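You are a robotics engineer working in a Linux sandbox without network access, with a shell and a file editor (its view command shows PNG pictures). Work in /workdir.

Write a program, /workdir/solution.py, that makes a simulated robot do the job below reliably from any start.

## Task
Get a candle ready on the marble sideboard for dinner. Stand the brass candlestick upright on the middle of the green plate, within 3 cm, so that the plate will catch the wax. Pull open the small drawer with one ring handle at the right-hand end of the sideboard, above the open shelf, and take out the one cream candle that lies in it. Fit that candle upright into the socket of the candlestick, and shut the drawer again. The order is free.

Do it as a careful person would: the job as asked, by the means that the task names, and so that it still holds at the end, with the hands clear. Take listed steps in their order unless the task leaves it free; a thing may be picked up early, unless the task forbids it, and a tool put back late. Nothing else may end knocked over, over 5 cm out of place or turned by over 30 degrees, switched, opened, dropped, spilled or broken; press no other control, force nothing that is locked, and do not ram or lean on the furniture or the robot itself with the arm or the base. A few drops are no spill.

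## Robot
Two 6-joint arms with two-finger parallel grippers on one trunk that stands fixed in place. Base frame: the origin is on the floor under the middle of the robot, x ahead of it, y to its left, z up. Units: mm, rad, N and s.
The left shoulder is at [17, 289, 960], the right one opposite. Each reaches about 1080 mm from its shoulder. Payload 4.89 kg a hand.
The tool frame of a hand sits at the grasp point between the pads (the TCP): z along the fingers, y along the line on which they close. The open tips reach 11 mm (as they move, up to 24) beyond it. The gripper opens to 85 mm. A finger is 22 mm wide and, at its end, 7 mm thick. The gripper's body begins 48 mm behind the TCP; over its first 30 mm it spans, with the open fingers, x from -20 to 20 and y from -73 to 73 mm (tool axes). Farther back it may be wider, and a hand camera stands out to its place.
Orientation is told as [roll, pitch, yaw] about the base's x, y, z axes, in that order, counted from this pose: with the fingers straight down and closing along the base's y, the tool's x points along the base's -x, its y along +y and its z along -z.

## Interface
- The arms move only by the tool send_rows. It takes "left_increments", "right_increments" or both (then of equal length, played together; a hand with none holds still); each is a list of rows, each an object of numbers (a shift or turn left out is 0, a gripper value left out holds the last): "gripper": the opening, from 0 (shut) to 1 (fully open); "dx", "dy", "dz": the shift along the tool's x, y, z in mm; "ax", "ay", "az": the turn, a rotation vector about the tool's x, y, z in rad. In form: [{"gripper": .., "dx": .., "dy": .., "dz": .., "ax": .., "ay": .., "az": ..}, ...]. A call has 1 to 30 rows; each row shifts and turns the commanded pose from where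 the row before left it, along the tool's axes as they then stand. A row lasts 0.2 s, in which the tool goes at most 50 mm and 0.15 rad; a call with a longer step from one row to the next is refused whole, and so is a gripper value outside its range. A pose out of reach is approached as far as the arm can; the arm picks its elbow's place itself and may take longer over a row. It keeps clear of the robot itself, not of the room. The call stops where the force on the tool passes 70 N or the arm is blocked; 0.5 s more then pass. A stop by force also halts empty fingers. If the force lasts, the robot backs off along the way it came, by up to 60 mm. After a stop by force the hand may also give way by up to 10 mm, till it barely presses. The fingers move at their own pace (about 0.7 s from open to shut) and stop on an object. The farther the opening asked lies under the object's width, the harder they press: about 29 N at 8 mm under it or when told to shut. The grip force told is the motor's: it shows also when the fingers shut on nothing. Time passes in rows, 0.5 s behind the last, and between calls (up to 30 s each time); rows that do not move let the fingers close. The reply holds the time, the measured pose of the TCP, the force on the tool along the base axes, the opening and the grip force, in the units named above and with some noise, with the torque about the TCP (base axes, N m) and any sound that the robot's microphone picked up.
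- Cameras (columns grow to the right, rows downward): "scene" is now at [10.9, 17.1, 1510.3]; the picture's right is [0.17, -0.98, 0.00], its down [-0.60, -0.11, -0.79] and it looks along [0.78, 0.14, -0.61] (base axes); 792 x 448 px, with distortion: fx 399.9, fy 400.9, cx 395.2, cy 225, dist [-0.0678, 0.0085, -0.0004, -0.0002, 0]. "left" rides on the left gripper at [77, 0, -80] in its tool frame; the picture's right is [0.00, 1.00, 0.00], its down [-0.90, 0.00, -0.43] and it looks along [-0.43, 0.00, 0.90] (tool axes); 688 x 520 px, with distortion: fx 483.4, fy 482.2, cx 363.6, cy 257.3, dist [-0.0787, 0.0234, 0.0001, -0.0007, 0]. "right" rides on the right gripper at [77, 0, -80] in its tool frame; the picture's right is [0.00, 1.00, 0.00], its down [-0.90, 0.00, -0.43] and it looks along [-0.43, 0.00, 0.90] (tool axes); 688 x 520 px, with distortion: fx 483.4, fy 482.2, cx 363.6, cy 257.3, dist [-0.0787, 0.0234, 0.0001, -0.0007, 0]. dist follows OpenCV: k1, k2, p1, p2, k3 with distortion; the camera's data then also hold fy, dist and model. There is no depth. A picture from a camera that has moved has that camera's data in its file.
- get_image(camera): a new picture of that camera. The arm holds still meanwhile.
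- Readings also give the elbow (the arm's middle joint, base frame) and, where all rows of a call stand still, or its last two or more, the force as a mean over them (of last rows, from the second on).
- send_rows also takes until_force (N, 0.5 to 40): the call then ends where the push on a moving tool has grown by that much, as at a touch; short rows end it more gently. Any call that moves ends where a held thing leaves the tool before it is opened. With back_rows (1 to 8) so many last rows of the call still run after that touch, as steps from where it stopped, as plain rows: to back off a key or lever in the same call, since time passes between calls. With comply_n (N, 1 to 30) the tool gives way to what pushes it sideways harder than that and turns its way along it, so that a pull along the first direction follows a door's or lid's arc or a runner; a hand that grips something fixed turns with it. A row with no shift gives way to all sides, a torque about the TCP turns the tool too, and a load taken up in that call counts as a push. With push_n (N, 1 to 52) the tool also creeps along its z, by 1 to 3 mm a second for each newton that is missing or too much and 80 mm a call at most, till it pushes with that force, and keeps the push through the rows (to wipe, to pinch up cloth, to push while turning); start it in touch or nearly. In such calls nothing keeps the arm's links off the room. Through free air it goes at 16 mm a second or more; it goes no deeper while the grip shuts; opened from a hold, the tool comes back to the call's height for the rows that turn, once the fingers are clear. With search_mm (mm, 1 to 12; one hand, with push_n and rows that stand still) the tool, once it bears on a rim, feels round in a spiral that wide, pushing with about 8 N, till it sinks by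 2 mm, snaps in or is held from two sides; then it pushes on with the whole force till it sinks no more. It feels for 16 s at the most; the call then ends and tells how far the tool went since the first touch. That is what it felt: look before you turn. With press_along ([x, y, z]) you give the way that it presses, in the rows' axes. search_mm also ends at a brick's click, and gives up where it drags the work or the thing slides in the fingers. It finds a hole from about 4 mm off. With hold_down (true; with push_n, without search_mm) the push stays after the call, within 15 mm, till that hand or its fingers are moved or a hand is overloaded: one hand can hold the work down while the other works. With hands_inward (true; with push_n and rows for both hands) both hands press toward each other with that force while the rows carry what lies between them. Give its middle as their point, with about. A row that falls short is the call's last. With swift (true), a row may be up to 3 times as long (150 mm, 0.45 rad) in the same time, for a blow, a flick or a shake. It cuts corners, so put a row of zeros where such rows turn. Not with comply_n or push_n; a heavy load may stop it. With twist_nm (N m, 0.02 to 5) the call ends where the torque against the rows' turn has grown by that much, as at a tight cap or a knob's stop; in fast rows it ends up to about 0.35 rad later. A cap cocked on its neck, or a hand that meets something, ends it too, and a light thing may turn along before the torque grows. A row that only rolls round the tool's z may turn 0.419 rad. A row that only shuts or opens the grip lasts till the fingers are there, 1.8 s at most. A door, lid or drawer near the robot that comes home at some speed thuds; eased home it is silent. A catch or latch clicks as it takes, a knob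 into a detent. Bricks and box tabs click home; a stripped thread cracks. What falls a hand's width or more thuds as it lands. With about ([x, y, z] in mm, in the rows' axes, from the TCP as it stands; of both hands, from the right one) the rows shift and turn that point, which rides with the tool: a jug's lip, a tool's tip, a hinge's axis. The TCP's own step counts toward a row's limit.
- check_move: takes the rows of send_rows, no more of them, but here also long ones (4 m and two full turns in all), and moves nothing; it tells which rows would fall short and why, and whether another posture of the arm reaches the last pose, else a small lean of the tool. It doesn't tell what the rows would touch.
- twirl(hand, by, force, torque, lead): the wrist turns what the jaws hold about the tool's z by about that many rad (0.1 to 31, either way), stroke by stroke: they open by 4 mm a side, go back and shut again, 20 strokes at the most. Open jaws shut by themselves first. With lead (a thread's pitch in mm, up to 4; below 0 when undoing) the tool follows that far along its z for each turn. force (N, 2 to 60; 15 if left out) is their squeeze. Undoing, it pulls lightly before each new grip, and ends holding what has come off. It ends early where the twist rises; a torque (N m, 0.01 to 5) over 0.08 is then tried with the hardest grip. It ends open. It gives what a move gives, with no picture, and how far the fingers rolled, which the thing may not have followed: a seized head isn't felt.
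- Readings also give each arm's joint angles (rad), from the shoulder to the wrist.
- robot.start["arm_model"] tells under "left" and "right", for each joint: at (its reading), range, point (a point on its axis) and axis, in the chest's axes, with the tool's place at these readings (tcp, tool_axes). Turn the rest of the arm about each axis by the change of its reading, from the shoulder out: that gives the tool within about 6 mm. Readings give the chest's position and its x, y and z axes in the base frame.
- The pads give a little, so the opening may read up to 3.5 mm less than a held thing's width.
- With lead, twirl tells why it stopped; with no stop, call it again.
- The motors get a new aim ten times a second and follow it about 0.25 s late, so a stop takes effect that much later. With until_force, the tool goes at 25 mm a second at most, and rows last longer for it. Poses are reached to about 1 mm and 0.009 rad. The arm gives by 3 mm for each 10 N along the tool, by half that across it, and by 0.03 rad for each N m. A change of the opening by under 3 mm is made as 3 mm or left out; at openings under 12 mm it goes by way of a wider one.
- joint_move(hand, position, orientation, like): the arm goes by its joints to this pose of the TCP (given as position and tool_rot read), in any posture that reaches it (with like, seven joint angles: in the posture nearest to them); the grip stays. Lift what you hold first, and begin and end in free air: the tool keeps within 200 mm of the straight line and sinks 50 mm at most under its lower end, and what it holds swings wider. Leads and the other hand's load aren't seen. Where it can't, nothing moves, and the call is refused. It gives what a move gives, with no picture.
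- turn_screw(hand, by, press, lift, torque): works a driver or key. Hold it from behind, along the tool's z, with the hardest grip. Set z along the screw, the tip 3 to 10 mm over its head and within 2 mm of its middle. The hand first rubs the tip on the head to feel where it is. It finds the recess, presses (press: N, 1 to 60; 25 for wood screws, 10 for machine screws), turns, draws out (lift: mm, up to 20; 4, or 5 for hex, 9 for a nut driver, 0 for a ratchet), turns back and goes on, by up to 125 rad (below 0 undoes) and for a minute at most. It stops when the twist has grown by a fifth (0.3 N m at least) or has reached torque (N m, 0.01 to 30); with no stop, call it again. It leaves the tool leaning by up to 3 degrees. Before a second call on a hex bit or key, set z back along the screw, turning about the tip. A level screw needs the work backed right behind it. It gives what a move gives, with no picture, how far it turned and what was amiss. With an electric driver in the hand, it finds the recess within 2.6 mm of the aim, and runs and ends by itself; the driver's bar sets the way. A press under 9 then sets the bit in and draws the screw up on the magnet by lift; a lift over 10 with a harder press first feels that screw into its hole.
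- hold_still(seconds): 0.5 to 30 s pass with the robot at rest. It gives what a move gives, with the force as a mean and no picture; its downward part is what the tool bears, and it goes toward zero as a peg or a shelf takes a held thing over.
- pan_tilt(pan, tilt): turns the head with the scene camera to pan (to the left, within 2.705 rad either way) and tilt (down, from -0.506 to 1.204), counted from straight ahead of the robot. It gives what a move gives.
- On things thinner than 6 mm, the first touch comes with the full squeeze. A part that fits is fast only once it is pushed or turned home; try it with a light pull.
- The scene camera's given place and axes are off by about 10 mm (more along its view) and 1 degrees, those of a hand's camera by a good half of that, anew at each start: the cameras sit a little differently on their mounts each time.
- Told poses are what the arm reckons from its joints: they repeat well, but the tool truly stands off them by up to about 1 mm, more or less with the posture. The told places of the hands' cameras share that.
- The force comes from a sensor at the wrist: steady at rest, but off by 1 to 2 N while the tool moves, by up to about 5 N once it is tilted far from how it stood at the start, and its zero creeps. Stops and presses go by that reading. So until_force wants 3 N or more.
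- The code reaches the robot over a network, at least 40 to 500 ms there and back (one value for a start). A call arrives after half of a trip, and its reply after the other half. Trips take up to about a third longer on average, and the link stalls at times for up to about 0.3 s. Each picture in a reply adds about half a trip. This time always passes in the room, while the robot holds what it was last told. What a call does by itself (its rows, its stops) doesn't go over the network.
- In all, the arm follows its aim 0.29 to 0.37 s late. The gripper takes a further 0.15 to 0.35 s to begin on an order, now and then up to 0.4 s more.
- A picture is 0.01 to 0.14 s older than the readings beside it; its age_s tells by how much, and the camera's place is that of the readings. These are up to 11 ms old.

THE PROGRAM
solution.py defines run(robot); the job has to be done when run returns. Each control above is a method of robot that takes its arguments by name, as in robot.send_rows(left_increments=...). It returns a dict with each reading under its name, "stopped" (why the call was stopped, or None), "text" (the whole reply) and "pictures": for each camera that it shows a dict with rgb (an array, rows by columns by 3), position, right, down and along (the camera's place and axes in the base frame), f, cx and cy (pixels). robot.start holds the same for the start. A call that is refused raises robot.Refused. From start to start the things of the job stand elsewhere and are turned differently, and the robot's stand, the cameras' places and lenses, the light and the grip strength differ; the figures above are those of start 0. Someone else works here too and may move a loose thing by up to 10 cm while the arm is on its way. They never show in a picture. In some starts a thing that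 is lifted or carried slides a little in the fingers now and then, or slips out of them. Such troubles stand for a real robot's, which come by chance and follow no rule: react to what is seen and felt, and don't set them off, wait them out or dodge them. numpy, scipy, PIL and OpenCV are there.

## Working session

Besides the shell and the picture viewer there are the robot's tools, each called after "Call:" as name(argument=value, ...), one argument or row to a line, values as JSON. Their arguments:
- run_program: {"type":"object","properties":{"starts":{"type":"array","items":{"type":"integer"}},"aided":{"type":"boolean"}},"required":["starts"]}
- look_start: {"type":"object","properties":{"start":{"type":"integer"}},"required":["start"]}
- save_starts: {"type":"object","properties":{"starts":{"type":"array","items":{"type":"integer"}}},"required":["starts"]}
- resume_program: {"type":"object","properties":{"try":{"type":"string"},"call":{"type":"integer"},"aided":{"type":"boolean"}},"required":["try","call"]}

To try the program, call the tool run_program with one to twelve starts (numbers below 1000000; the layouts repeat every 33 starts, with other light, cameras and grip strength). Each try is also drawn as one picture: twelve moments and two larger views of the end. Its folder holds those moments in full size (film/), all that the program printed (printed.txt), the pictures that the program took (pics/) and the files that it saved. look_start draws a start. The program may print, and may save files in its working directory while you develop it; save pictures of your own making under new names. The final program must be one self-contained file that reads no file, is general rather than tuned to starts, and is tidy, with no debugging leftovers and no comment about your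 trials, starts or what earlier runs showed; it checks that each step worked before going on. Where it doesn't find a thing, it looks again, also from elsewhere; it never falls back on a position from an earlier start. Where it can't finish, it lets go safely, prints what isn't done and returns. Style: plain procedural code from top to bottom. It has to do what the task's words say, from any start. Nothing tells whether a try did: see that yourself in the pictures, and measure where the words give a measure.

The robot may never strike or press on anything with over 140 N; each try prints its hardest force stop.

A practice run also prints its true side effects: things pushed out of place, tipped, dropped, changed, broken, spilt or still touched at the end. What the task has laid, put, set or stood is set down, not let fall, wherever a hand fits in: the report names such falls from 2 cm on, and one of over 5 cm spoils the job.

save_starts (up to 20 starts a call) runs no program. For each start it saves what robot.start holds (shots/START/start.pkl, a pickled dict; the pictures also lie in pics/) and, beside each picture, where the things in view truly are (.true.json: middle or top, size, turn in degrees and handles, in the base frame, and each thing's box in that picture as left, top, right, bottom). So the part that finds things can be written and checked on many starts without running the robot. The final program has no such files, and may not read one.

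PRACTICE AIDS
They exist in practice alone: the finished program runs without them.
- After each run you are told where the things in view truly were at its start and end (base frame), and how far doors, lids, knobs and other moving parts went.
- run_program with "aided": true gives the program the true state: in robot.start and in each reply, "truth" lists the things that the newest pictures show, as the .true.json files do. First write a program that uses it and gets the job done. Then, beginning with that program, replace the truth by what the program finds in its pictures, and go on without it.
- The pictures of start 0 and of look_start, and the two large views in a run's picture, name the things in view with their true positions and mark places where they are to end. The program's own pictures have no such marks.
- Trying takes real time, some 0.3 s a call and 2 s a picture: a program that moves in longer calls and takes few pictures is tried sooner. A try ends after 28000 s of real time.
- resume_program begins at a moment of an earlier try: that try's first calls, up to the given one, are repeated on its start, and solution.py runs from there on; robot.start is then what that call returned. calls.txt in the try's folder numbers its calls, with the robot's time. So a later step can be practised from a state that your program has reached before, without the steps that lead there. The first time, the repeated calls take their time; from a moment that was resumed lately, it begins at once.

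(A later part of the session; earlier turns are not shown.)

Call:
run_program(
  starts=[183,184,185,186,187,188,189,190,191,192,193,194],
)

```text
start 183: the program ran to its end; ended at 287 s after 118 calls; force stops 0; side effects: none; picture: runs/026_start183/film.png
truly, at the start (base frame, mm): candle drawer middle [984.0, -145.0, 818.0], slid to 0.0 (shut 0.0, open 400.0); brass candlestick middle [971.0, 431.0, 1006.0], turned 59.0 degrees; side plate top [843.0, 240.0, 936.0], turned 0.0 degrees; candlestick socket top [971.0, 431.0, 1050.0], turned 59.0 degrees
truly, at the end (base frame, mm): candle drawer middle [984.0, -145.0, 818.0], slid to -0.0 (shut 0.0, open 400.0); brass candlestick middle [844.0, 240.0, 1012.0], turned 46.0 degrees; side plate top [843.0, 240.0, 936.0], turned 0.0 degrees; spare candle middle [843.0, 240.0, 1234.0], turned 32.0 degrees; candlestick socket top [844.0, 240.0, 1056.0], turned 46.0 degrees
truly, parts that move: candle drawer slides from 0 (shut) to 400 (open) mm: 0 at the start, 0 to 384.6 on the way, -0 at the end; candle drawer ring turns from 0 (shut) to 120 (open) degrees: 0 at the start, 0 to 79.6 on the way, 1.7 at the end; silver drawer ring turns from 0 (shut) to 120 (open) degrees: 0 at the start, 0 to 0 on the way, 0 at the end; drawer key turns from 0 (shut) to 90 (open) degrees: -0 at the start, -0 to -0 on the way, -0 at the end; silver drawer slides from 0 (shut) to 400 (open) mm: 0 at the start, 0 to 0 on the way, 0 at the end
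The candle stands ready on the plate and the drawer is shut.

start 184: the program ran to its end; ended at 334 s after 128 calls; force stops 0; side effects: none; picture: runs/026_start184/film.png
truly, at the start (base frame, mm): candle drawer middle [984.0, -195.0, 818.0], slid to 0.0 (shut 0.0, open 400.0); brass candlestick middle [911.0, 329.0, 1006.0], turned -86.0 degrees; side plate top [892.0, -62.0, 936.0], turned 18.0 degrees; candlestick socket top [911.0, 329.0, 1050.0], turned -86.0 degrees
truly, at the end (base frame, mm): candle drawer middle [984.0, -195.0, 818.0], slid to -0.0 (shut 0.0, open 400.0); brass candlestick middle [891.0, -67.0, 1012.0], turned -101.0 degrees; side plate top [892.0, -62.0, 936.0], turned 18.0 degrees; spare candle middle [891.0, -67.0, 1234.0], turned 128.0 degrees; candlestick socket top [891.0, -67.0, 1056.0], turned -101.0 degrees
truly, parts that move: candle drawer slides from 0 (shut) to 400 (open) mm: 0 at the start, 0 to 384.6 on the way, -0 at the end; candle drawer ring turns from 0 (shut) to 120 (open) degrees: 0 at the start, 0 to 76.7 on the way, 1.6 at the end; silver drawer ring turns from 0 (shut) to 120 (open) degrees: 0 at the start, 0 to 0 on the way, 0 at the end; drawer key turns from 0 (shut) to 90 (open) degrees: -0 at the start, -0 to -0 on the way, -0 at the end; silver drawer slides from 0 (shut) to 400 (open) mm: 0 at the start, 0 to 0 on the way, 0 at the end
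The candle stands ready on the plate and the drawer is shut.

start 185: the program ran to its end; ended at 358 s after 145 calls; force stops 0; side effects: none; picture: runs/026_start185/film.png
truly, at the start (base frame, mm): candle drawer middle [934.0, -145.0, 818.0], slid to 0.0 (shut 0.0, open 400.0); brass candlestick middle [817.0, 251.0, 1006.0], turned -1.0 degrees; side plate top [811.0, -83.0, 936.0], turned 72.0 degrees; candlestick socket top [817.0, 251.0, 1050.0], turned -1.0 degrees
truly, at the end (base frame, mm): candle drawer middle [934.0, -145.0, 818.0], slid to -0.0 (shut 0.0, open 400.0); brass candlestick middle [814.0, -82.0, 1012.0], turned -23.0 degrees; side plate top [811.0, -83.0, 936.0], turned 72.0 degrees; spare candle middle [814.0, -82.0, 1234.0], turned 129.0 degrees; candlestick socket top [814.0, -82.0, 1056.0], turned -23.0 degrees
truly, parts that move: candle drawer slides from 0 (shut) to 400 (open) mm: 0 at the start, 0 to 384.3 on the way, -0 at the end; candle drawer ring turns from 0 (shut) to 120 (open) degrees: 0 at the start, 0 to 81.7 on the way, 1.6 at the end; silver drawer ring turns from 0 (shut) to 120 (open) degrees: 0 at the start, 0 to 0 on the way, 0 at the end; drawer key turns from 0 (shut) to 90 (open) degrees: -0 at the start, -0 to -0 on the way, -0 at the end
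The candle stands ready on the plate and the drawer is shut.

start 186: the program ran to its end; ended at 274 s after 122 calls; force stops 0; side effects: none; picture: runs/026_start186/film.png
truly, at the start (base frame, mm): candle drawer middle [834.0, 487.0, 818.0], slid to 0.0 (shut 0.0, open 400.0); brass candlestick middle [468.0, 703.0, 1006.0], turned -109.0 degrees; side plate top [687.0, 580.0, 936.0], turned 55.0 degrees; candlestick socket top [468.0, 703.0, 1050.0], turned -109.0 degrees
truly, at the end (base frame, mm): candle drawer middle [834.0, 487.0, 818.0], slid to -0.0 (shut 0.0, open 400.0); brass candlestick middle [687.0, 580.0, 1012.0], turned -156.0 degrees; side plate top [687.0, 580.0, 936.0], turned 55.0 degrees; spare candle middle [688.0, 580.0, 1234.0], turned 60.0 degrees; candlestick socket top [687.0, 580.0, 1056.0], turned -156.0 degrees; silver drawer ring middle [344.0, 648.0, 832.0], turned to 0.0 degrees (shut 0.0, open 120.0); side plate middle [687.0, 580.0, 940.0], turned 55.0 degrees; candle drawer ring middle [669.0, 323.0, 833.0], turned to 1.8 degrees (shut 0.0, open 120.0)
truly, parts that move: candle drawer slides from 0 (shut) to 400 (open) mm: 0 at the start, 0 to 381.9 on the way, -0 at the end; silver drawer ring turns from 0 (shut) to 120 (open) degrees: 0 at the start, 0 to 0 on the way, 0 at the end; candle drawer ring turns from 0 (shut) to 120 (open) degrees: 0 at the start, 0 to 79.5 on the way, 1.8 at the end; drawer key turns from 0 (shut) to 90 (open) degrees: -0 at the start, -0 to -0 on the way, -0 at the end; silver drawer slides from 0 (shut) to 400 (open) mm: 0 at the start, 0 to 0 on the way, 0 at the end
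The candle stands ready on the plate and the drawer is shut.

start 187: the program ran to its end; ended at 273 s after 124 calls; force stops 0; side effects: none; picture: runs/026_start187/film.png
truly, at the start (base frame, mm): candle drawer middle [984.0, -195.0, 818.0], slid to 0.0 (shut 0.0, open 400.0); brass candlestick middle [951.0, 184.0, 1006.0], turned -73.0 degrees; side plate top [866.0, -44.0, 936.0], turned -15.0 degrees; candlestick socket top [951.0, 184.0, 1050.0], turned -73.0 degrees
truly, at the end (base frame, mm): candle drawer middle [984.0, -195.0, 818.0], slid to -0.0 (shut 0.0, open 400.0); brass candlestick middle [866.0, -44.0, 1012.0], turned -91.0 degrees; side plate top [866.0, -44.0, 936.0], turned -15.0 degrees; spare candle middle [867.0, -44.0, 1234.0], turned 130.0 degrees; candlestick socket top [866.0, -44.0, 1056.0], turned -91.0 degrees
truly, parts that move: candle drawer slides from 0 (shut) to 400 (open) mm: 0 at the start, 0 to 383.8 on the way, -0 at the end; candle drawer ring turns from 0 (shut) to 120 (open) degrees: 0 at the start, 0 to 77.7 on the way, 1.4 at the end; silver drawer ring turns from 0 (shut) to 120 (open) degrees: 0 at the start, 0 to 0 on the way, 0 at the end
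The candle stands ready on the plate and the drawer is shut.

start 188: the program ran to its end; ended at 277 s after 130 calls; force stops 0; side effects: none; picture: runs/026_start188/film.png
truly, at the start (base frame, mm): candle drawer middle [798.0, 593.0, 818.0], slid to 0.0 (shut 0.0, open 400.0); brass candlestick middle [314.0, 863.0, 1006.0], turned 62.0 degrees; side plate top [602.0, 581.0, 936.0], turned -150.0 degrees; candlestick socket top [314.0, 863.0, 1050.0], turned 62.0 degrees
truly, at the end (base frame, mm): candle drawer middle [798.0, 593.0, 818.0], slid to -0.0 (shut 0.0, open 400.0); brass candlestick middle [602.0, 580.0, 1012.0], turned 8.0 degrees; side plate top [602.0, 581.0, 936.0], turned -150.0 degrees; spare candle middle [602.0, 579.0, 1234.0], turned 72.0 degrees; candlestick socket top [602.0, 580.0, 1056.0], turned 8.0 degrees; side plate middle [602.0, 581.0, 940.0], turned -150.0 degrees; candle drawer ring middle [634.0, 429.0, 833.0], turned to 1.6 degrees (shut 0.0, open 120.0); silver drawer ring middle [309.0, 755.0, 832.0], turned to 0.0 degrees (shut 0.0, open 120.0)
truly, parts that move: candle drawer slides from 0 (shut) to 400 (open) mm: 0 at the start, 0 to 383.2 on the way, -0 at the end; candle drawer ring turns from 0 (shut) to 120 (open) degrees: 0 at the start, 0 to 81.9 on the way, 1.6 at the end; silver drawer ring turns from 0 (shut) to 120 (open) degrees: 0 at the start, 0 to 0 on the way, 0 at the end; drawer key turns from 0 (shut) to 90 (open) degrees: -0 at the start, -0 to -0 on the way, -0 at the end; silver drawer slides from 0 (shut) to 400 (open) mm: 0 at the start, 0 to 0 on the way, 0 at the end
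The candle stands ready on the plate and the drawer is shut.

start 189: the program ran to its end; ended at 347 s after 154 calls; force stops 0; side effects: none; picture: runs/026_start189/film.png
truly, at the start (base frame, mm): candle drawer middle [934.0, -195.0, 818.0], slid to 0.0 (shut 0.0, open 400.0); brass candlestick middle [989.0, 360.0, 1006.0], turned 131.0 degrees; side plate top [801.0, -67.0, 936.0], turned 100.0 degrees
truly, at the end (base frame, mm): candle drawer middle [934.0, -195.0, 818.0], slid to -0.0 (shut 0.0, open 400.0); brass candlestick middle [801.0, -67.0, 1012.0], turned 106.0 degrees; side plate top [801.0, -67.0, 936.0], turned 100.0 degrees; spare candle middle [801.0, -68.0, 1234.0], turned 130.0 degrees; candlestick socket top [801.0, -67.0, 1056.0], turned 106.0 degrees
truly, parts that move: candle drawer slides from 0 (shut) to 400 (open) mm: 0 at the start, 0 to 384.9 on the way, -0 at the end; candle drawer ring turns from 0 (shut) to 120 (open) degrees: 0 at the start, 0 to 79 on the way, 1.6 at the end; silver drawer ring turns from 0 (shut) to 120 (open) degrees: 0 at the start, 0 to 0 on the way, 0 at the end; silver drawer slides from 0 (shut) to 400 (open) mm: 0 at the start, 0 to 0 on the way, 0 at the end; drawer key turns from 0 (shut) to 90 (open) degrees: -0 at the start, -0 to -0 on the way, -0 at the end
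The candle stands ready on the plate and the drawer is shut.

start 190: the program ran to its end; ended at 313 s after 141 calls; force stops 0; side effects: none; picture: runs/026_start190/film.png
truly, at the start (base frame, mm): candle drawer middle [984.0, -145.0, 818.0], slid to 0.0 (shut 0.0, open 400.0); brass candlestick middle [963.0, 378.0, 1006.0], turned -31.0 degrees; side plate top [930.0, -151.0, 936.0], turned 154.0 degrees
truly, at the end (base frame, mm): candle drawer middle [984.0, -145.0, 818.0], slid to -0.0 (shut 0.0, open 400.0); brass candlestick middle [932.0, -147.0, 1012.0], turned -67.0 degrees; side plate top [930.0, -151.0, 936.0], turned 154.0 degrees; spare candle middle [932.0, -147.0, 1234.0], turned 131.0 degrees; candlestick socket top [932.0, -147.0, 1056.0], turned -67.0 degrees
truly, parts that move: candle drawer slides from 0 (shut) to 400 (open) mm: 0 at the start, 0 to 384.6 on the way, -0 at the end; candle drawer ring turns from 0 (shut) to 120 (open) degrees: 0 at the start, 0 to 77.3 on the way, 1.5 at the end; silver drawer ring turns from 0 (shut) to 120 (open) degrees: 0 at the start, 0 to 0 on the way, 0 at the end; drawer key turns from 0 (shut) to 90 (open) degrees: -0 at the start, -0 to -0 on the way, -0 at the end; silver drawer slides from 0 (shut) to 400 (open) mm: 0 at the start, 0 to 0 on the way, 0 at the end
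The candle stands ready on the plate and the drawer is shut.

start 191: the program ran to its end; ended at 286 s after 116 calls; force stops 0; side effects: none; picture: runs/026_start191/film.png
truly, at the start (base frame, mm): candle drawer middle [984.0, -195.0, 818.0], slid to 0.0 (shut 0.0, open 400.0); brass candlestick middle [948.0, 87.0, 1006.0], turned -99.0 degrees; side plate top [876.0, -165.0, 936.0], turned 52.0 degrees; candlestick socket top [948.0, 87.0, 1050.0], turned -99.0 degrees
truly, at the end (base frame, mm): candle drawer middle [984.0, -195.0, 818.0], slid to -0.0 (shut 0.0, open 400.0); brass candlestick middle [878.0, -166.0, 1012.0], turned -107.0 degrees; side plate top [876.0, -165.0, 936.0], turned 52.0 degrees; spare candle middle [877.0, -167.0, 1234.0], turned 122.0 degrees; candlestick socket top [878.0, -166.0, 1056.0], turned -107.0 degrees
truly, parts that move: candle drawer slides from 0 (shut) to 400 (open) mm: 0 at the start, 0 to 381.3 on the way, -0 at the end; candle drawer ring turns from 0 (shut) to 120 (open) degrees: 0 at the start, 0 to 78.9 on the way, 1.6 at the end; silver drawer ring turns from 0 (shut) to 120 (open) degrees: 0 at the start, 0 to 0 on the way, 0 at the end
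The candle stands ready on the plate and the drawer is shut.

start 192: the program ran to its end; ended at 294 s after 124 calls; force stops 0; side effects: none; picture: runs/026_start192/film.png
truly, at the start (base frame, mm): candle drawer middle [763.0, 558.0, 818.0], slid to 0.0 (shut 0.0, open 400.0); brass candlestick middle [258.0, 903.0, 1006.0], turned 29.0 degrees; side plate top [602.0, 642.0, 936.0], turned -152.0 degrees; candlestick socket top [258.0, 903.0, 1050.0], turned 29.0 degrees
truly, at the end (base frame, mm): candle drawer middle [763.0, 558.0, 818.0], slid to -0.0 (shut 0.0, open 400.0); brass candlestick middle [604.0, 643.0, 1012.0], turned -27.0 degrees; side plate top [602.0, 642.0, 936.0], turned -152.0 degrees; spare candle middle [605.0, 643.0, 1234.0], turned 77.0 degrees; candlestick socket top [604.0, 643.0, 1056.0], turned -27.0 degrees; candle drawer ring middle [598.0, 393.0, 833.0], turned to 1.6 degrees (shut 0.0, open 120.0); side plate middle [602.0, 642.0, 940.0], turned -152.0 degrees; silver drawer ring middle [274.0, 719.0, 832.0], turned to 0.0 degrees (shut 0.0, open 120.0)
truly, parts that move: candle drawer slides from 0 (shut) to 400 (open) mm: 0 at the start, 0 to 384 on the way, -0 at the end; candle drawer ring turns from 0 (shut) to 120 (open) degrees: 0 at the start, 0 to 83.4 on the way, 1.6 at the end; silver drawer ring turns from 0 (shut) to 120 (open) degrees: 0 at the start, 0 to 0 on the way, 0 at the end; drawer key turns from 0 (shut) to 90 (open) degrees: -0 at the start, -0 to -0 on the way, -0 at the end; silver drawer slides from 0 (shut) to 400 (open) mm: 0 at the start, 0 to 0 on the way, 0 at the end
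The candle stands ready on the plate and the drawer is shut.

start 193: the program ran to its end; ended at 319 s after 129 calls; force stops 0; side effects: none; picture: runs/026_start193/film.png
truly, at the start (base frame, mm): candle drawer middle [984.0, -145.0, 818.0], slid to 0.0 (shut 0.0, open 400.0); brass candlestick middle [875.0, 358.0, 1006.0], turned 142.0 degrees; side plate top [979.0, -98.0, 936.0], turned -77.0 degrees; candlestick socket top [875.0, 358.0, 1050.0], turned 142.0 degrees
truly, at the end (base frame, mm): candle drawer middle [984.0, -145.0, 818.0], slid to -0.0 (shut 0.0, open 400.0); brass candlestick middle [981.0, -99.0, 1012.0], turned 117.0 degrees; side plate top [979.0, -98.0, 936.0], turned -77.0 degrees; spare candle middle [981.0, -100.0, 1234.0], turned 124.0 degrees; candlestick socket top [981.0, -99.0, 1056.0], turned 117.0 degrees
truly, parts that move: candle drawer slides from 0 (shut) to 400 (open) mm: 0 at the start, 0 to 383.1 on the way, -0 at the end; candle drawer ring turns from 0 (shut) to 120 (open) degrees: 0 at the start, 0 to 78.1 on the way, 1.6 at the end; silver drawer ring turns from 0 (shut) to 120 (open) degrees: 0 at the start, 0 to 0 on the way, 0 at the end; drawer key turns from 0 (shut) to 90 (open) degrees: -0 at the start, -0 to -0 on the way, -0 at the end; silver drawer slides from 0 (shut) to 400 (open) mm: 0 at the start, 0 to 0 on the way, 0 at the end
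The candle stands ready on the plate and the drawer is shut.

start 194: the program ran to its end; ended at 284 s after 124 calls; force stops 0; side effects: none; picture: runs/026_start194/film.png
truly, at the start (base frame, mm): candle drawer middle [984.0, -195.0, 818.0], slid to 0.0 (shut 0.0, open 400.0); brass candlestick middle [940.0, 330.0, 1006.0], turned 106.0 degrees; side plate top [903.0, -105.0, 936.0], turned 144.0 degrees
truly, at the end (base frame, mm): candle drawer middle [984.0, -195.0, 818.0], slid to -0.0 (shut 0.0, open 400.0); brass candlestick middle [907.0, -104.0, 1012.0], turned 80.0 degrees; side plate top [903.0, -105.0, 936.0], turned 144.0 degrees; spare candle middle [907.0, -105.0, 1234.0], turned 126.0 degrees; candlestick socket top [907.0, -104.0, 1056.0], turned 80.0 degrees
truly, parts that move: candle drawer slides from 0 (shut) to 400 (open) mm: 0 at the start, 0 to 383.2 on the way, -0 at the end; candle drawer ring turns from 0 (shut) to 120 (open) degrees: 0 at the start, 0 to 81.5 on the way, 1.6 at the end; silver drawer ring turns from 0 (shut) to 120 (open) degrees: 0 at the start, 0 to 0 on the way, 0 at the end; drawer key turns from 0 (shut) to 90 (open) degrees: -0 at the start, -0 to -0 on the way, -0 at the end; silver drawer slides from 0 (shut) to 400 (open) mm: 0 at the start, 0 to 0 on the way, 0 at the end
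The candle stands ready on the plate and the drawer is shut.
```

```bash
cd /workdir; head -c 2500 runs/025_start177/calls.txt; echo; ls runs/025_start177
```

```text
1 3.2 s send_rows
2 6.2 s send_rows
3 7.4 s hold_still
4 7.5 s get_image
5 12.5 s send_rows
6 13.6 s hold_still
7 13.7 s get_image
8 16.8 s send_rows
9 21.5 s send_rows
10 22.6 s hold_still
11 22.7 s get_image
12 24.5 s hold_still
13 24.6 s get_image
14 30.2 s send_rows
15 34.6 s send_rows
16 35.7 s hold_still
17 35.8 s get_image
18 40.1 s send_rows
19 44.9 s send_rows
20 46.0 s hold_still
21 46.1 s get_image
22 48.3 s send_rows
23 49.4 s hold_still
24 49.5 s get_image
25 53.1 s send_rows
26 54.2 s hold_still
27 55.9 s send_rows
28 57.9 s send_rows
29 61.2 s send_rows
30 67.2 s send_rows
31 68.3 s hold_still
32 68.5 s get_image
33 69.8 s send_rows
34 70.9 s hold_still
35 74.4 s send_rows
36 75.5 s hold_still
37 77.2 s send_rows
38 79.4 s send_rows
39 84.2 s send_rows
40 85.8 s send_rows
41 86.9 s hold_still
42 87.0 s get_image
43 88.5 s hold_still
44 88.6 s get_image
45 95.2 s send_rows
46 99.0 s send_rows
47 100.2 s hold_still
48 100.3 s get_image
49 102.4 s send_rows
50 103.9 s send_rows
51 105.6 s send_rows
52 112.0 s send_rows
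53 113.9 s send_rows
54 115.4 s send_rows
55 117.4 s send_rows
56 119.6 s send_rows
57 120.7 s hold_still
58 120.8 s get_image
59 124.7 s send_rows
60 125.8 s hold_still
61 125.9 s get_image
62 127.7 s send_rows
63 128.8 s hold_still
64 131.3 s send_rows
65 132.4 s hold_still
66 133.4 s send_rows
67 134.9 s send_rows
68 136.3 s send_rows
69 137.8 s send_rows
70 139.1 s send_rows
71 142.1 s send_rows
72 143.2 s hold_still
73 143.3 s get_image
74 147.5 s send_rows
75 148.7 s hold_still
76 148.8 s get_image
77 150.6 s send_rows
78 151.7 s hold_still
79 154.1 s send_rows
80 155.2 s hold_still
81 156.1 s send_rows
82 157.6 s send_rows
83 161.7 s send_rows
84 163.7 s send_rows
85 171.5 s send_rows
86 173.6 s send_rows
87 179.6 s send_rows
88 180.7 s hold_still
89 180.8 s get_image
90 184.5 s send_rows
91 185.6 s hold_still
92 185.7 s get_image
93 189.9 s send_rows
94 191.0 s send_rows
95 193.5 s send_rows
96 194.7 s send_rows
97 195.8 s hold_still
98 195.9 s get_image
99 198.7 s send_rows
100 199.8 s hold_still
101 199.9 s get_image
102 203.8 s send_rows
103 204.7 s send_rows
104 205.6 s send_rows
105 206.7 s hold_still
106 207.6 s send_rows
107 208.7 s hold_still
108 209.6 s send_rows
109 210.7 s hold_still
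110 211.7 s send_rows
111 212.7 s hold_still
112 213.7 s send_rows
113 214.8 s hold_still
114 215.7 s send_rows
115 216.8 s hold_still
116 217.7 s send_rows
117 222.3 s send_rows
118 223.4 s hold_still
119 225.0 s send_rows
120 226
calls.txt
film
film.png
pics
printed.txt
solution.py
```

Call:
run_program(
  starts=[195,196,197,198,199,200,201,202,203],
)

```text
start 195: the program ran to its end; ended at 292 s after 131 calls; force stops 0; side effects: none; picture: runs/027_start195/film.png
truly, at the start (base frame, mm): candle drawer middle [984.0, -145.0, 818.0], slid to 0.0 (shut 0.0, open 400.0); brass candlestick middle [785.0, 90.0, 1006.0], turned 95.0 degrees; side plate top [959.0, -147.0, 936.0], turned 67.0 degrees; candlestick socket top [785.0, 90.0, 1050.0], turned 95.0 degrees
truly, at the end (base frame, mm): candle drawer middle [984.0, -145.0, 818.0], slid to -0.0 (shut 0.0, open 400.0); brass candlestick middle [959.0, -147.0, 1012.0], turned 87.0 degrees; side plate top [959.0, -147.0, 936.0], turned 67.0 degrees; spare candle middle [959.0, -148.0, 1234.0], turned 122.0 degrees; candlestick socket top [959.0, -147.0, 1056.0], turned 87.0 degrees
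truly, parts that move: candle drawer slides from 0 (shut) to 400 (open) mm: 0 at the start, 0 to 383.9 on the way, -0 at the end; candle drawer ring turns from 0 (shut) to 120 (open) degrees: 0 at the start, 0 to 78.5 on the way, 1.5 at the end; silver drawer ring turns from 0 (shut) to 120 (open) degrees: 0 at the start, 0 to 0 on the way, 0 at the end
The candle stands ready on the plate and the drawer is shut.

start 196: the program ran to its end; ended at 302 s after 132 calls; force stops 0; side effects: none; picture: runs/027_start196/film.png
truly, at the start (base frame, mm): candle drawer middle [798.0, 593.0, 818.0], slid to 0.0 (shut 0.0, open 400.0); brass candlestick middle [477.0, 908.0, 1006.0], turned 4.0 degrees; side plate top [692.0, 489.0, 936.0], turned 32.0 degrees; candlestick socket top [477.0, 908.0, 1050.0], turned 4.0 degrees; silk marigold middle [691.0, 833.0, 1208.0], turned -45.0 degrees; silk marigold middle [674.0, 853.0, 1181.0], turned -45.0 degrees; silk marigold middle [715.0, 818.0, 1182.0], turned -45.0 degrees; silk marigold middle [686.0, 864.0, 1242.0], turned -45.0 degrees; silk daisy middle [735.0, 825.0, 1224.0], turned -45.0 degrees
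truly, at the end (base frame, mm): candle drawer middle [798.0, 593.0, 818.0], slid to -0.0 (shut 0.0, open 400.0); brass candlestick middle [693.0, 491.0, 1012.0], turned -39.0 degrees; side plate top [692.0, 489.0, 936.0], turned 32.0 degrees; spare candle middle [694.0, 490.0, 1234.0], turned 51.0 degrees; candlestick socket top [693.0, 491.0, 1056.0], turned -39.0 degrees; side plate middle [692.0, 489.0, 940.0], turned 32.0 degrees; candle drawer ring middle [634.0, 429.0, 833.0], turned to 1.7 degrees (shut 0.0, open 120.0); silver drawer ring middle [309.0, 754.0, 832.0], turned to 0.0 degrees (shut 0.0, open 120.0)
truly, parts that move: candle drawer slides from 0 (shut) to 400 (open) mm: 0 at the start, 0 to 382.3 on the way, -0 at the end; candle drawer ring turns from 0 (shut) to 120 (open) degrees: 0 at the start, 0 to 79.5 on the way, 1.7 at the end; silver drawer ring turns from 0 (shut) to 120 (open) degrees: 0 at the start, 0 to 0 on the way, 0 at the end; drawer key turns from 0 (shut) to 90 (open) degrees: -0 at the start, -0 to -0 on the way, -0 at the end; silver drawer slides from 0 (shut) to 400 (open) mm: 0 at the start, 0 to 0 on the way, 0 at the end
The candle stands ready on the plate and the drawer is shut.

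start 197: the program ran to its end; ended at 354 s after 143 calls; force stops 0; side effects: none; picture: runs/027_start197/film.png
truly, at the start (base frame, mm): candle drawer middle [984.0, -195.0, 818.0], slid to 0.0 (shut 0.0, open 400.0); brass candlestick middle [1015.0, 335.0, 1006.0], turned -115.0 degrees; side plate top [867.0, -64.0, 936.0], turned -78.0 degrees
truly, at the end (base frame, mm): candle drawer middle [984.0, -195.0, 818.0], slid to -0.0 (shut 0.0, open 400.0); brass candlestick middle [869.0, -65.0, 1012.0], turned -149.0 degrees; side plate top [867.0, -64.0, 936.0], turned -78.0 degrees; spare candle middle [868.0, -64.0, 1234.0], turned 128.0 degrees; candlestick socket top [869.0, -65.0, 1056.0], turned -149.0 degrees
truly, parts that move: candle drawer slides from 0 (shut) to 400 (open) mm: 0 at the start, 0 to 383.4 on the way, -0 at the end; candle drawer ring turns from 0 (shut) to 120 (open) degrees: 0 at the start, 0 to 75.9 on the way, 1.4 at the end; silver drawer ring turns from 0 (shut) to 120 (open) degrees: 0 at the start, 0 to 0 on the way, 0 at the end; drawer key turns from 0 (shut) to 90 (open) degrees: -0 at the start, -0 to -0 on the way, -0 at the end; silver drawer slides from 0 (shut) to 400 (open) mm: 0 at the start, 0 to 0 on the way, 0 at the end
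The candle stands ready on the plate and the drawer is shut.

start 198: the program ran to its end; ended at 268 s after 116 calls; force stops 0; side effects: none; picture: runs/027_start198/film.png
truly, at the start (base frame, mm): candle drawer middle [934.0, -195.0, 818.0], slid to 0.0 (shut 0.0, open 400.0); brass candlestick middle [998.0, 324.0, 1006.0], turned 37.0 degrees; side plate top [845.0, 98.0, 936.0], turned 0.0 degrees
truly, at the end (base frame, mm): candle drawer middle [934.0, -195.0, 818.0], slid to -0.0 (shut 0.0, open 400.0); brass candlestick middle [846.0, 97.0, 1012.0], turned 21.0 degrees; side plate top [845.0, 98.0, 936.0], turned -1.0 degrees; spare candle middle [846.0, 98.0, 1234.0], turned 138.0 degrees; candlestick socket top [846.0, 97.0, 1056.0], turned 21.0 degrees
truly, parts that move: candle drawer slides from 0 (shut) to 400 (open) mm: 0 at the start, 0 to 383.6 on the way, -0 at the end; candle drawer ring turns from 0 (shut) to 120 (open) degrees: 0 at the start, 0 to 76.5 on the way, 1.6 at the end; silver drawer ring turns from 0 (shut) to 120 (open) degrees: 0 at the start, 0 to 0 on the way, 0 at the end; silver drawer slides from 0 (shut) to 400 (open) mm: 0 at the start, 0 to 0 on the way, 0 at the end; drawer key turns from 0 (shut) to 90 (open) degrees: -0 at the start, -0 to -0 on the way, -0 at the end
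The candle stands ready on the plate and the drawer is shut.

start 199: the program ran to its end; ended at 339 s after 139 calls; force stops 0; side effects: none; picture: runs/027_start199/film.png
truly, at the start (base frame, mm): candle drawer middle [934.0, -195.0, 818.0], slid to 0.0 (shut 0.0, open 400.0); brass candlestick middle [850.0, 416.0, 1006.0], turned -58.0 degrees; side plate top [854.0, 72.0, 936.0], turned -117.0 degrees; candlestick socket top [850.0, 416.0, 1050.0], turned -58.0 degrees
truly, at the end (base frame, mm): candle drawer middle [934.0, -195.0, 818.0], slid to -0.0 (shut 0.0, open 400.0); brass candlestick middle [853.0, 72.0, 1012.0], turned -97.0 degrees; side plate top [854.0, 72.0, 936.0], turned -117.0 degrees; spare candle middle [854.0, 72.0, 1234.0], turned 137.0 degrees; candlestick socket top [853.0, 72.0, 1056.0], turned -97.0 degrees
truly, parts that move: candle drawer slides from 0 (shut) to 400 (open) mm: 0 at the start, 0 to 382.7 on the way, -0 at the end; candle drawer ring turns from 0 (shut) to 120 (open) degrees: 0 at the start, 0 to 76.5 on the way, 1.5 at the end; silver drawer ring turns from 0 (shut) to 120 (open) degrees: 0 at the start, 0 to 0 on the way, 0 at the end; drawer key turns from 0 (shut) to 90 (open) degrees: -0 at the start, -0 to -0 on the way, -0 at the end; silver drawer slides from 0 (shut) to 400 (open) mm: 0 at the start, 0 to 0 on the way, 0 at the end
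The candle stands ready on the plate and the drawer is shut.

start 200: the program ran to its end; ended at 358 s after 149 calls; force stops 0; side effects: none; picture: runs/027_start200/film.png
truly, at the start (base frame, mm): candle drawer middle [1034.0, -195.0, 818.0], slid to 0.0 (shut 0.0, open 400.0); brass candlestick middle [1040.0, 290.0, 1006.0], turned -104.0 degrees; side plate top [952.0, -201.0, 936.0], turned -47.0 degrees
truly, at the end (base frame, mm): candle drawer middle [1034.0, -195.0, 818.0], slid to -0.0 (shut 0.0, open 400.0); brass candlestick middle [955.0, -202.0, 1012.0], turned -137.0 degrees; side plate top [952.0, -201.0, 936.0], turned -47.0 degrees; spare candle middle [954.0, -203.0, 1234.0], turned 119.0 degrees; candlestick socket top [955.0, -202.0, 1056.0], turned -137.0 degrees
truly, parts that move: candle drawer slides from 0 (shut) to 400 (open) mm: 0 at the start, 0 to 383 on the way, -0 at the end; candle drawer ring turns from 0 (shut) to 120 (open) degrees: 0 at the start, 0 to 86.7 on the way, 1.6 at the end; silver drawer ring turns from 0 (shut) to 120 (open) degrees: 0 at the start, 0 to 0 on the way, 0 at the end; drawer key turns from 0 (shut) to 90 (open) degrees: -0 at the start, -0 to -0 on the way, -0 at the end; silver drawer slides from 0 (shut) to 400 (open) mm: 0 at the start, 0 to 0 on the way, 0 at the end
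The candle stands ready on the plate and the drawer is shut.

start 201: the program ran to its end; ended at 303 s after 119 calls; force stops 0; side effects: none; picture: runs/027_start201/film.png
truly, at the start (base frame, mm): candle drawer middle [984.0, -245.0, 818.0], slid to 0.0 (shut 0.0, open 400.0); brass candlestick middle [978.0, 272.0, 1006.0], turned -42.0 degrees; side plate top [841.0, -100.0, 936.0], turned -148.0 degrees
truly, at the end (base frame, mm): candle drawer middle [984.0, -245.0, 818.0], slid to -0.0 (shut 0.0, open 400.0); brass candlestick middle [843.0, -101.0, 1012.0], turned -66.0 degrees; side plate top [841.0, -100.0, 936.0], turned -148.0 degrees; spare candle middle [842.0, -102.0, 1234.0], turned 127.0 degrees; candlestick socket top [843.0, -101.0, 1056.0], turned -66.0 degrees
truly, parts that move: candle drawer slides from 0 (shut) to 400 (open) mm: 0 at the start, 0 to 384.7 on the way, -0 at the end; candle drawer ring turns from 0 (shut) to 120 (open) degrees: 0 at the start, 0 to 79.5 on the way, 1.5 at the end; silver drawer ring turns from 0 (shut) to 120 (open) degrees: 0 at the start, 0 to 0 on the way, 0 at the end; drawer key turns from 0 (shut) to 90 (open) degrees: -0 at the start, -0 to -0 on the way, -0 at the end; silver drawer slides from 0 (shut) to 400 (open) mm: 0 at the start, 0 to 0 on the way, 0 at the end
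The candle stands ready on the plate and the drawer is shut.

start 202: the program ran to its end; ended at 296 s after 120 calls; force stops 0; side effects: none; picture: runs/027_start202/film.png
truly, at the start (base frame, mm): candle drawer middle [1034.0, -195.0, 818.0], slid to 0.0 (shut 0.0, open 400.0); brass candlestick middle [886.0, 389.0, 1006.0], turned -152.0 degrees; side plate top [913.0, -94.0, 936.0], turned 97.0 degrees
truly, at the end (base frame, mm): candle drawer middle [1034.0, -195.0, 818.0], slid to -0.0 (shut 0.0, open 400.0); brass candlestick middle [915.0, -95.0, 1012.0], turned 180.0 degrees; side plate top [913.0, -94.0, 936.0], turned 97.0 degrees; spare candle middle [915.0, -94.0, 1234.0], turned 126.0 degrees; candlestick socket top [915.0, -95.0, 1056.0], turned 180.0 degrees
truly, parts that move: candle drawer slides from 0 (shut) to 400 (open) mm: 0 at the start, 0 to 382.5 on the way, -0 at the end; candle drawer ring turns from 0 (shut) to 120 (open) degrees: 0 at the start, 0 to 80.7 on the way, 1.6 at the end; drawer key turns from 0 (shut) to 90 (open) degrees: -0 at the start, -0 to -0 on the way, -0 at the end; silver drawer ring turns from 0 (shut) to 120 (open) degrees: 0 at the start, 0 to 0 on the way, 0 at the end; silver drawer slides from 0 (shut) to 400 (open) mm: 0 at the start, 0 to 0 on the way, 0 at the end
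The candle stands ready on the plate and the drawer is shut.

start 203: the program ran to its end; ended at 280 s after 119 calls; force stops 0; side effects: none; picture: runs/027_start203/film.png
truly, at the start (base frame, mm): candle drawer middle [984.0, -245.0, 818.0], slid to 0.0 (shut 0.0, open 400.0); brass candlestick middle [884.0, 263.0, 1006.0], turned 128.0 degrees; side plate top [898.0, -154.0, 936.0], turned -45.0 degrees; candlestick socket top [884.0, 263.0, 1050.0], turned 128.0 degrees
truly, at the end (base frame, mm): candle drawer middle [984.0, -245.0, 818.0], slid to -0.0 (shut 0.0, open 400.0); brass candlestick middle [900.0, -152.0, 1012.0], turned 110.0 degrees; side plate top [898.0, -154.0, 936.0], turned -45.0 degrees; spare candle middle [900.0, -152.0, 1234.0], turned 122.0 degrees; candlestick socket top [900.0, -152.0, 1056.0], turned 110.0 degrees
truly, parts that move: candle drawer slides from 0 (shut) to 400 (open) mm: 0 at the start, 0 to 384.1 on the way, -0 at the end; candle drawer ring turns from 0 (shut) to 120 (open) degrees: 0 at the start, 0 to 79.1 on the way, 1.5 at the end; silver drawer ring turns from 0 (shut) to 120 (open) degrees: 0 at the start, 0 to 0 on the way, 0 at the end; drawer key turns from 0 (shut) to 90 (open) degrees: -0 at the start, -0 to -0 on the way, -0 at the end; silver drawer slides from 0 (shut) to 400 (open) mm: 0 at the start, 0 to 0 on the way, 0 at the end
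The candle stands ready on the plate and the drawer is shut.
```

```bash
cd /workdir; ls runs/025_start177/pics | head -8; cat runs/025_start177/pics/$(ls runs/025_start177/pics | grep json | tail -1); cat dev/summ.py
```

```text
000_left.json
000_left.png
000_right.json
000_right.png
000_scene.json
000_scene.png
005_scene.json
005_scene.png
{"position": [714.5, -105.0, 1243.9], "right": [-0.4255, 0.9049, -0.0034], "down": [0.6911, 0.3275, 0.6443], "along": [0.5842, 0.2718, -0.7648], "f": 483.4, "cx": 363.6, "cy": 257.3, "fy": 482.2, "dist": [-0.0787, 0.0234, 0.0001, -0.0007, 0], "model": "radial", "age_s": 0.039}import sys,re,glob,numpy as np
for d in sorted(sum([glob.glob('/workdir/runs/'+a) for a in sys.argv[1:]],[])):
    L=open(d+'/log.txt').read().split('\n'); q={}; ev=[]; big=(0,'')
    for l in L:
        m=re.match(r'   # fit (\S+) ([\d.]+)',l)
        if m and m[1]!='finger': q.setdefault(m[1],[]).append(int(float(m[2])*100))
        if 'EARLY' in l: ev.append(l.strip())
        m=re.match(r'   # nudge (\S+) depth (\S+) (\[.*?\])',l)
        if m: ev.append('n%s:%.0f'%(m[1],float(m[2]))+(re.sub(r'\s+',' ',m[3]) if float(m[2])<20 else ''))
        m=re.match(r'   # candle over socket (\[.*?\]) (\[.*?\])',l)
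        if m: ev.append('o'+re.sub(r'\s+',' ',m[1]+m[2]))
        m=re.match(r'(\d+) (\S+) t(\d+) .* F\[(.*?)\]',l)
        if m:
            f=np.linalg.norm(eval(m[4])); big=max(big,(round(f),m[1]+m[2][-30:]))
            if 'heard' in l: ev.append(m[1]+':'+re.search(r'heard: (\w+)',l)[1])
            if 'stopped' in l and 'changed by as much' not in l: ev.append('\n     STOP '+m[1]+' '+m[2]+' '+l[l.index('stopped'):][:130]+'\n    ')
    n=lambda s: sum(s in l and 'set_fingers' in l for l in L)
    print(d.split('/')[-1],'sticks',n('take_stick'),'rings',n('open_drawer')//2,'candles',n('take_candle'),'F',big,L[-2].strip()); print('   ',' '.join('%s:%s'%(k,','.join(map(str,v))) for k,v in q.items())); print('   ',*ev)
```

```bash
cd /workdir; cat > dev/tfinal.py <<'E'
import glob,json,os,re,numpy as np
def kind(f):
    cam=f[-10:]
    if 'scene' in cam: return 'H',None
    j=json.load(open(f)); p=np.array(j['position']); a=np.array(j['along'])
    if p[2]<900: return 'R',p
    if p[2]<1040 and a[2]<-.5: return 'C',p
    if p[2]<1060 and a[2]>-.2: return 'T',p
    return 'V',p
for d in sorted(glob.glob('runs/02[4-7]_start*')):
    fs=[f for f in sorted(glob.glob(d+'/pics/*.json')) if not os.path.basename(f).startswith('000_')]
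    calls=[l.split()[3] for l in open(d+'/calls.txt') if len(l.split())>3]
    it=iter(fs); s=''
    for c in calls:
        s+={'send_rows':'.','hold_still':'h','pan_tilt':'p'}.get(c) or kind(next(it))[0]
    s=re.sub(r'h([A-Z])',r'\1',s)
    print(d[5:],'C',s.count('C'),'T',s.count('T'),'slid',len(re.findall(r'\.h\.h\.\.h\.h\.',s[:s.index('R')])),s)
E
python3 dev/tfinal.py; cmp solution.py runs/027_start203/solution.py && echo same
```

```text
024_start158 C 1 T 3 slid 0 ..H.V..VV..V..T...VV..V..T.T.h....V.h.h....VV..R........V.C.h.h........V.V....V.V...h.h.h.h....V........R..VV.
024_start160 C 3 T 3 slid 0 ..H.V..VV..V..T...VV..V..T.T.h....V.h.h.....VV..R........V.C.h.h......V.C.h.h......V.C.h.h.......V.V....V.V...h.h.h.h.h.h.h....V........R..VV.
024_start161 C 2 T 2 slid 1 ..H.V..VV..V..T.T.h....V.h.h..h.h......VV..R........V.C.h.h......V.C.h.h.......V.V....V.V...h.h.h.h....V........R..VV.
024_start162 C 1 T 3 slid 0 ..H.V..VV..V..T...VV..V..T.T.h....V.h.h.....VV..R........V.C.h.h........V.V....V.V...h.h.h.h.h....V........R..VV.
024_start163 C 1 T 2 slid 0 ..H.V..VV..V..T.T.h.....V.h.h....VV....R........V.C.h.h........V.V....V.V...h.h.h.h.h.h..h.h....V........R..VV.
024_start164 C 1 T 3 slid 0 ..H.V..VV..V..T...VV..V..T.T.h....V.h.h....VV..R........V.C.h.h.......V.V....V.V...h.h.h.h....V........R..VV.
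024_start165 C 1 T 3 slid 0 ..H.V..VV..T...VV..V..T.T.h....V.h.h....VV...R........V.C.h.h.......V.V....V.V...h.h.h.h.h....V........R..VV.
024_start166 C 1 T 2 slid 0 ..H.V..VV..V..T.T.h....V.h.h....VV...R........V.C.h.h.......V.V....V.V...h.h.h.h.h.h..h.h....V........R..VV.
024_start167 C 1 T 4 slid 0 ..H.V..VV..V..T.T.h....h.h....VV..T.T.h....V.h.h....VV...R........V.C.h.h........V.V....V.V...h.h.h.h.h....V.......R..VV.
024_start168 C 1 T 2 slid 0 ..H.V..VV..V..T.T.h....V.h.h....VV..R........V.C.h.h.......V.V....V.V...h.h.h.h....V........R..VV.
024_start169 C 1 T 2 slid 0 ..H.V..VV..V..T.T.h....V.h.h....VV..R........V.C.h.h........V.V....V.V...h.h.h.h.h.h....V........R..VV.
024_start170 C 1 T 2 slid 0 ..H.V..VV..V..T.T.h....V.h.h....VV..R........V.C.h.h.......V.V....V.V...h.h.h.h.h.h.h....V........R..VV.
025_start171 C 1 T 2 slid 0 ..H.V..VV..V..T.T.h....V.h.h....VV..R........V.C.h.h.......V.V....V.V...h.h.h.h.h.h.h....V........R..VV.
025_start172 C 1 T 2 slid 0 ..H.V..VV..V..T.T.h....V.h.h....VV..R........V.C.h.h.......V.V....V.V...h.h.h.h.h.h..h.h....V........R..VV.
025_start173 C 1 T 2 slid 1 ..H.V..VV..V..T.T.h....V.h.h..h.h......VV..R........V.C.h.h.......V.V....V.V...h.h.h.h....V........R..VV.
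025_start174 C 1 T 3 slid 0 ..H.V..VV..T...VV..V..T.T.h....V.h.h....VV..R........V.C.h.h.......V.V....V.V...h.h.h.h.h.h..h.h....V........R..VV.
025_start175 C 1 T 2 slid 0 ..H.V..VV..V..T.T.h....V.h.h....VV...R........V.C.h.h.......V.V....V.V...h.h.h.h....V........R..VV.
025_start176 C 1 T 3 slid 0 ..H.V..VV..V..T...VV..T.T.h....V.h.h....VV...R........V.C.h.h.......V.V....V.V...h.h.h.h....V........R..VV.
025_start177 C 2 T 2 slid 0 ..H.V..VV..V..T.T.h....V.h.h....VV..R........V.C.h.h......V.C.h.h.......V.V....V.V...h.h.h.h.h.h..h.h....V........R..VV.
025_start178 C 1 T 2 slid 1 ..H.V..VV..V..T.T.h....V.h.h..h.h......VV..R........V.C.h.h.......V.V....V.V...h.h.h.h.h.h.h....V........R..VV.
025_start179 C 1 T 4 slid 0 ..H.V..VV..V..T.T...VV..T.T.h....V.h.h....VV..R........V.C.h.h.......V.V....V.V...h.h.h.h.h....V........R..VV.
025_start180 C 1 T 2 slid 0 ..H.V..VV..V..T.T.h.....V.h.h....VV....R........V.C.h.h........V.V....V.V...h.h.h.h....V.........R..VV.
025_start181 C 1 T 3 slid 0 ..H.V..VV..V..T...VV..V..T.T.h.....V.h.h....VV....R........V.C.h.h........V.V....V.V...h.h.h.h.h.h.h.....V........R..VV.
025_start182 C 1 T 2 slid 0 ..H.V..VV..V..T.T.h....V.h.h....VV..R........V.C.h.h.......V.V....V.V...h.h.h.h.h.h..h.h....V........R..VV.
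026_start183 C 1 T 2 slid 0 ..H.V..VV..T.T.h....V.h.h....VV...R........V..C.h.h........V.V....V.V...h.h.h.h....V........R..VV.
026_start184 C 1 T 2 slid 0 ..H.V..VV..V..T.T.h....V.h.h....VV..R........V.C.h.h.......V.V....V.V...h.h.h.h.h.h..h.h....V........R..VV.
026_start185 C 1 T 4 slid 0 ..H.V..VV..T.T.h....V.h.h....VV..T.T.h....V.h.h....VV...R........V.C.h.h.......V.V....V.V...h.h.h.h.h....V........R..VV.
026_start186 C 1 T 2 slid 0 ..H.V..VV..V..T.T.h....V.h.h....VV...R........V.C.h.h........V.V....V.V...h.h.h.h....V.........R..VV.
026_start187 C 1 T 2 slid 0 ..H.V..VV..T.T.h....V.h.h....VV..R........V.C.h.h.......V.V....V.V...h.h.h.h.h.h..h.h....V........R..VV.
026_start188 C 1 T 2 slid 0 ..H.V..VV..V..T.T.h....V.h.h....VV...R........V.C.h.h........V.V....V.V...h.h.h.h.h.h..h.h....V........R..VV.
026_start189 C 1 T 4 slid 1 ..H.V..VV..V..T.T.h....V.h.h..h.h......VV..T.T.h....V.h.h....VV...R........V.C.h.h.......V.V....V.V...h.h.h.h....V........R..VV.
026_start190 C 2 T 2 slid 0 ..H.V..VV..V..T.T.h....V.h.h.....VV..R........V.C.h.h......V.C.h.h.......V.V....V.V...h.h.h.h.h.h.h....V........R..VV.
026_start191 C 1 T 2 slid 0 ..H.V..VV..T.T.h....V.h.h....VV..R........V.C.h.h........V.V....V.V...h.h.h.h....V........R..VV.
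026_start192 C 1 T 2 slid 0 ..H.V..VV..V..T.T.h.....V.h.h....VV....R........V.C.h.h........V.V....V.V...h.h.h.h....V.........R..VV.
026_start193 C 1 T 2 slid 0 ..H.V..VV..V..T.T.h....V.h.h.....VV..R........V.C.h.h.......V.V....V.V...h.h.h.h.h.h..h.h....V........R..VV.
026_start194 C 1 T 2 slid 0 ..H.V..VV..V..T.T.h....V.h.h....VV..R........V.C.h.h........V.V....V.V...h.h.h.h.h.h....V........R..VV.
027_start195 C 1 T 2 slid 0 ..H.V..VV..V..T.T.h....V.h.h.....VV..R........V.C.h.h........V.V....V.V...V.V...h.h.h.h.h....V........R..VV.
027_start196 C 1 T 2 slid 0 ..H.V..VV..V..T.T.h.....V.h.h....VV....R........V.C.h.h........V.V....V.V...h.h.h.h.h.h..h.h....V........R..VV.
027_start197 C 1 T 3 slid 0 ..H.V..VV..V..T...VV..V..T.T.h....V.h.h....VV..R........V.C.h.h.......V.V....V.V...h.h.h.h.h.h..h.h....V........R..VV.
027_start198 C 1 T 2 slid 0 ..H.V..VV..T.T.h....V.h.h....VV...R........V.C.h.h.......V.V....V.V...h.h.h.h....V........R..VV.
027_start199 C 1 T 3 slid 0 ..H.V..VV..V..T...VV..V..T.T.h....V.h.h....VV...R........V.C.h.h.......V.V....V.V...h.h.h.h.h.h....V........R..VV.
027_start200 C 1 T 4 slid 0 ..H.V..VV..V..T.T.h....h.h....VV..T.T.h....V.h.h....VV...R........V.C.h.h........V.V....V.V...h.h.h.h.h.h....V........R..VV.
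027_start201 C 1 T 2 slid 0 ..H.V..VV..V..T.T.h....V.h.h....VV..R........V.C.h.h.......V.V....V.V...h.h.h.h....V........R..VV.
027_start202 C 1 T 2 slid 0 ..H.V..VV..V..T.T.h....V.h.h....VV..R........V.C.h.h........V.V....V.V...h.h.h.h....V........R..VV.
027_start203 C 1 T 2 slid 0 ..H.V..VV..V..T.T.h....V.h.h....VV..R........V.C.h.h.......V.V....V.V...h.h.h.h....V........R..VV.
same
```

```bash
cd /workdir; cat > dev/tsheet.py <<'E'
import glob,os,cv2,numpy as np,json
def pics(d): return [f for f in sorted(glob.glob('runs/'+d+'/pics/*.png')) if not os.path.basename(f).startswith('000_')]
rows=[]
for d,idx in (('026_start185',[2,4,6,8,9,13]),('026_start189',[2,5,7,9,10,14]),('025_start177',[11,12,13,14,16,20]),('026_start190',[11,12,13,14,16,20])):
    fs=pics(d); row=[]
    for i in idx:
        im=cv2.resize(cv2.imread(fs[i]),(316,239))[::-1,::-1].copy(); cv2.putText(im,d[4:]+' '+os.path.basename(fs[i])[:-4],(4,14),0,.45,(0,255,255),1); row.append(im)
    rows.append(np.hstack(row))
cv2.imwrite('dev/s.png',np.vstack(rows))
E
python3 dev/tsheet.py
```

```text
(no output)
```

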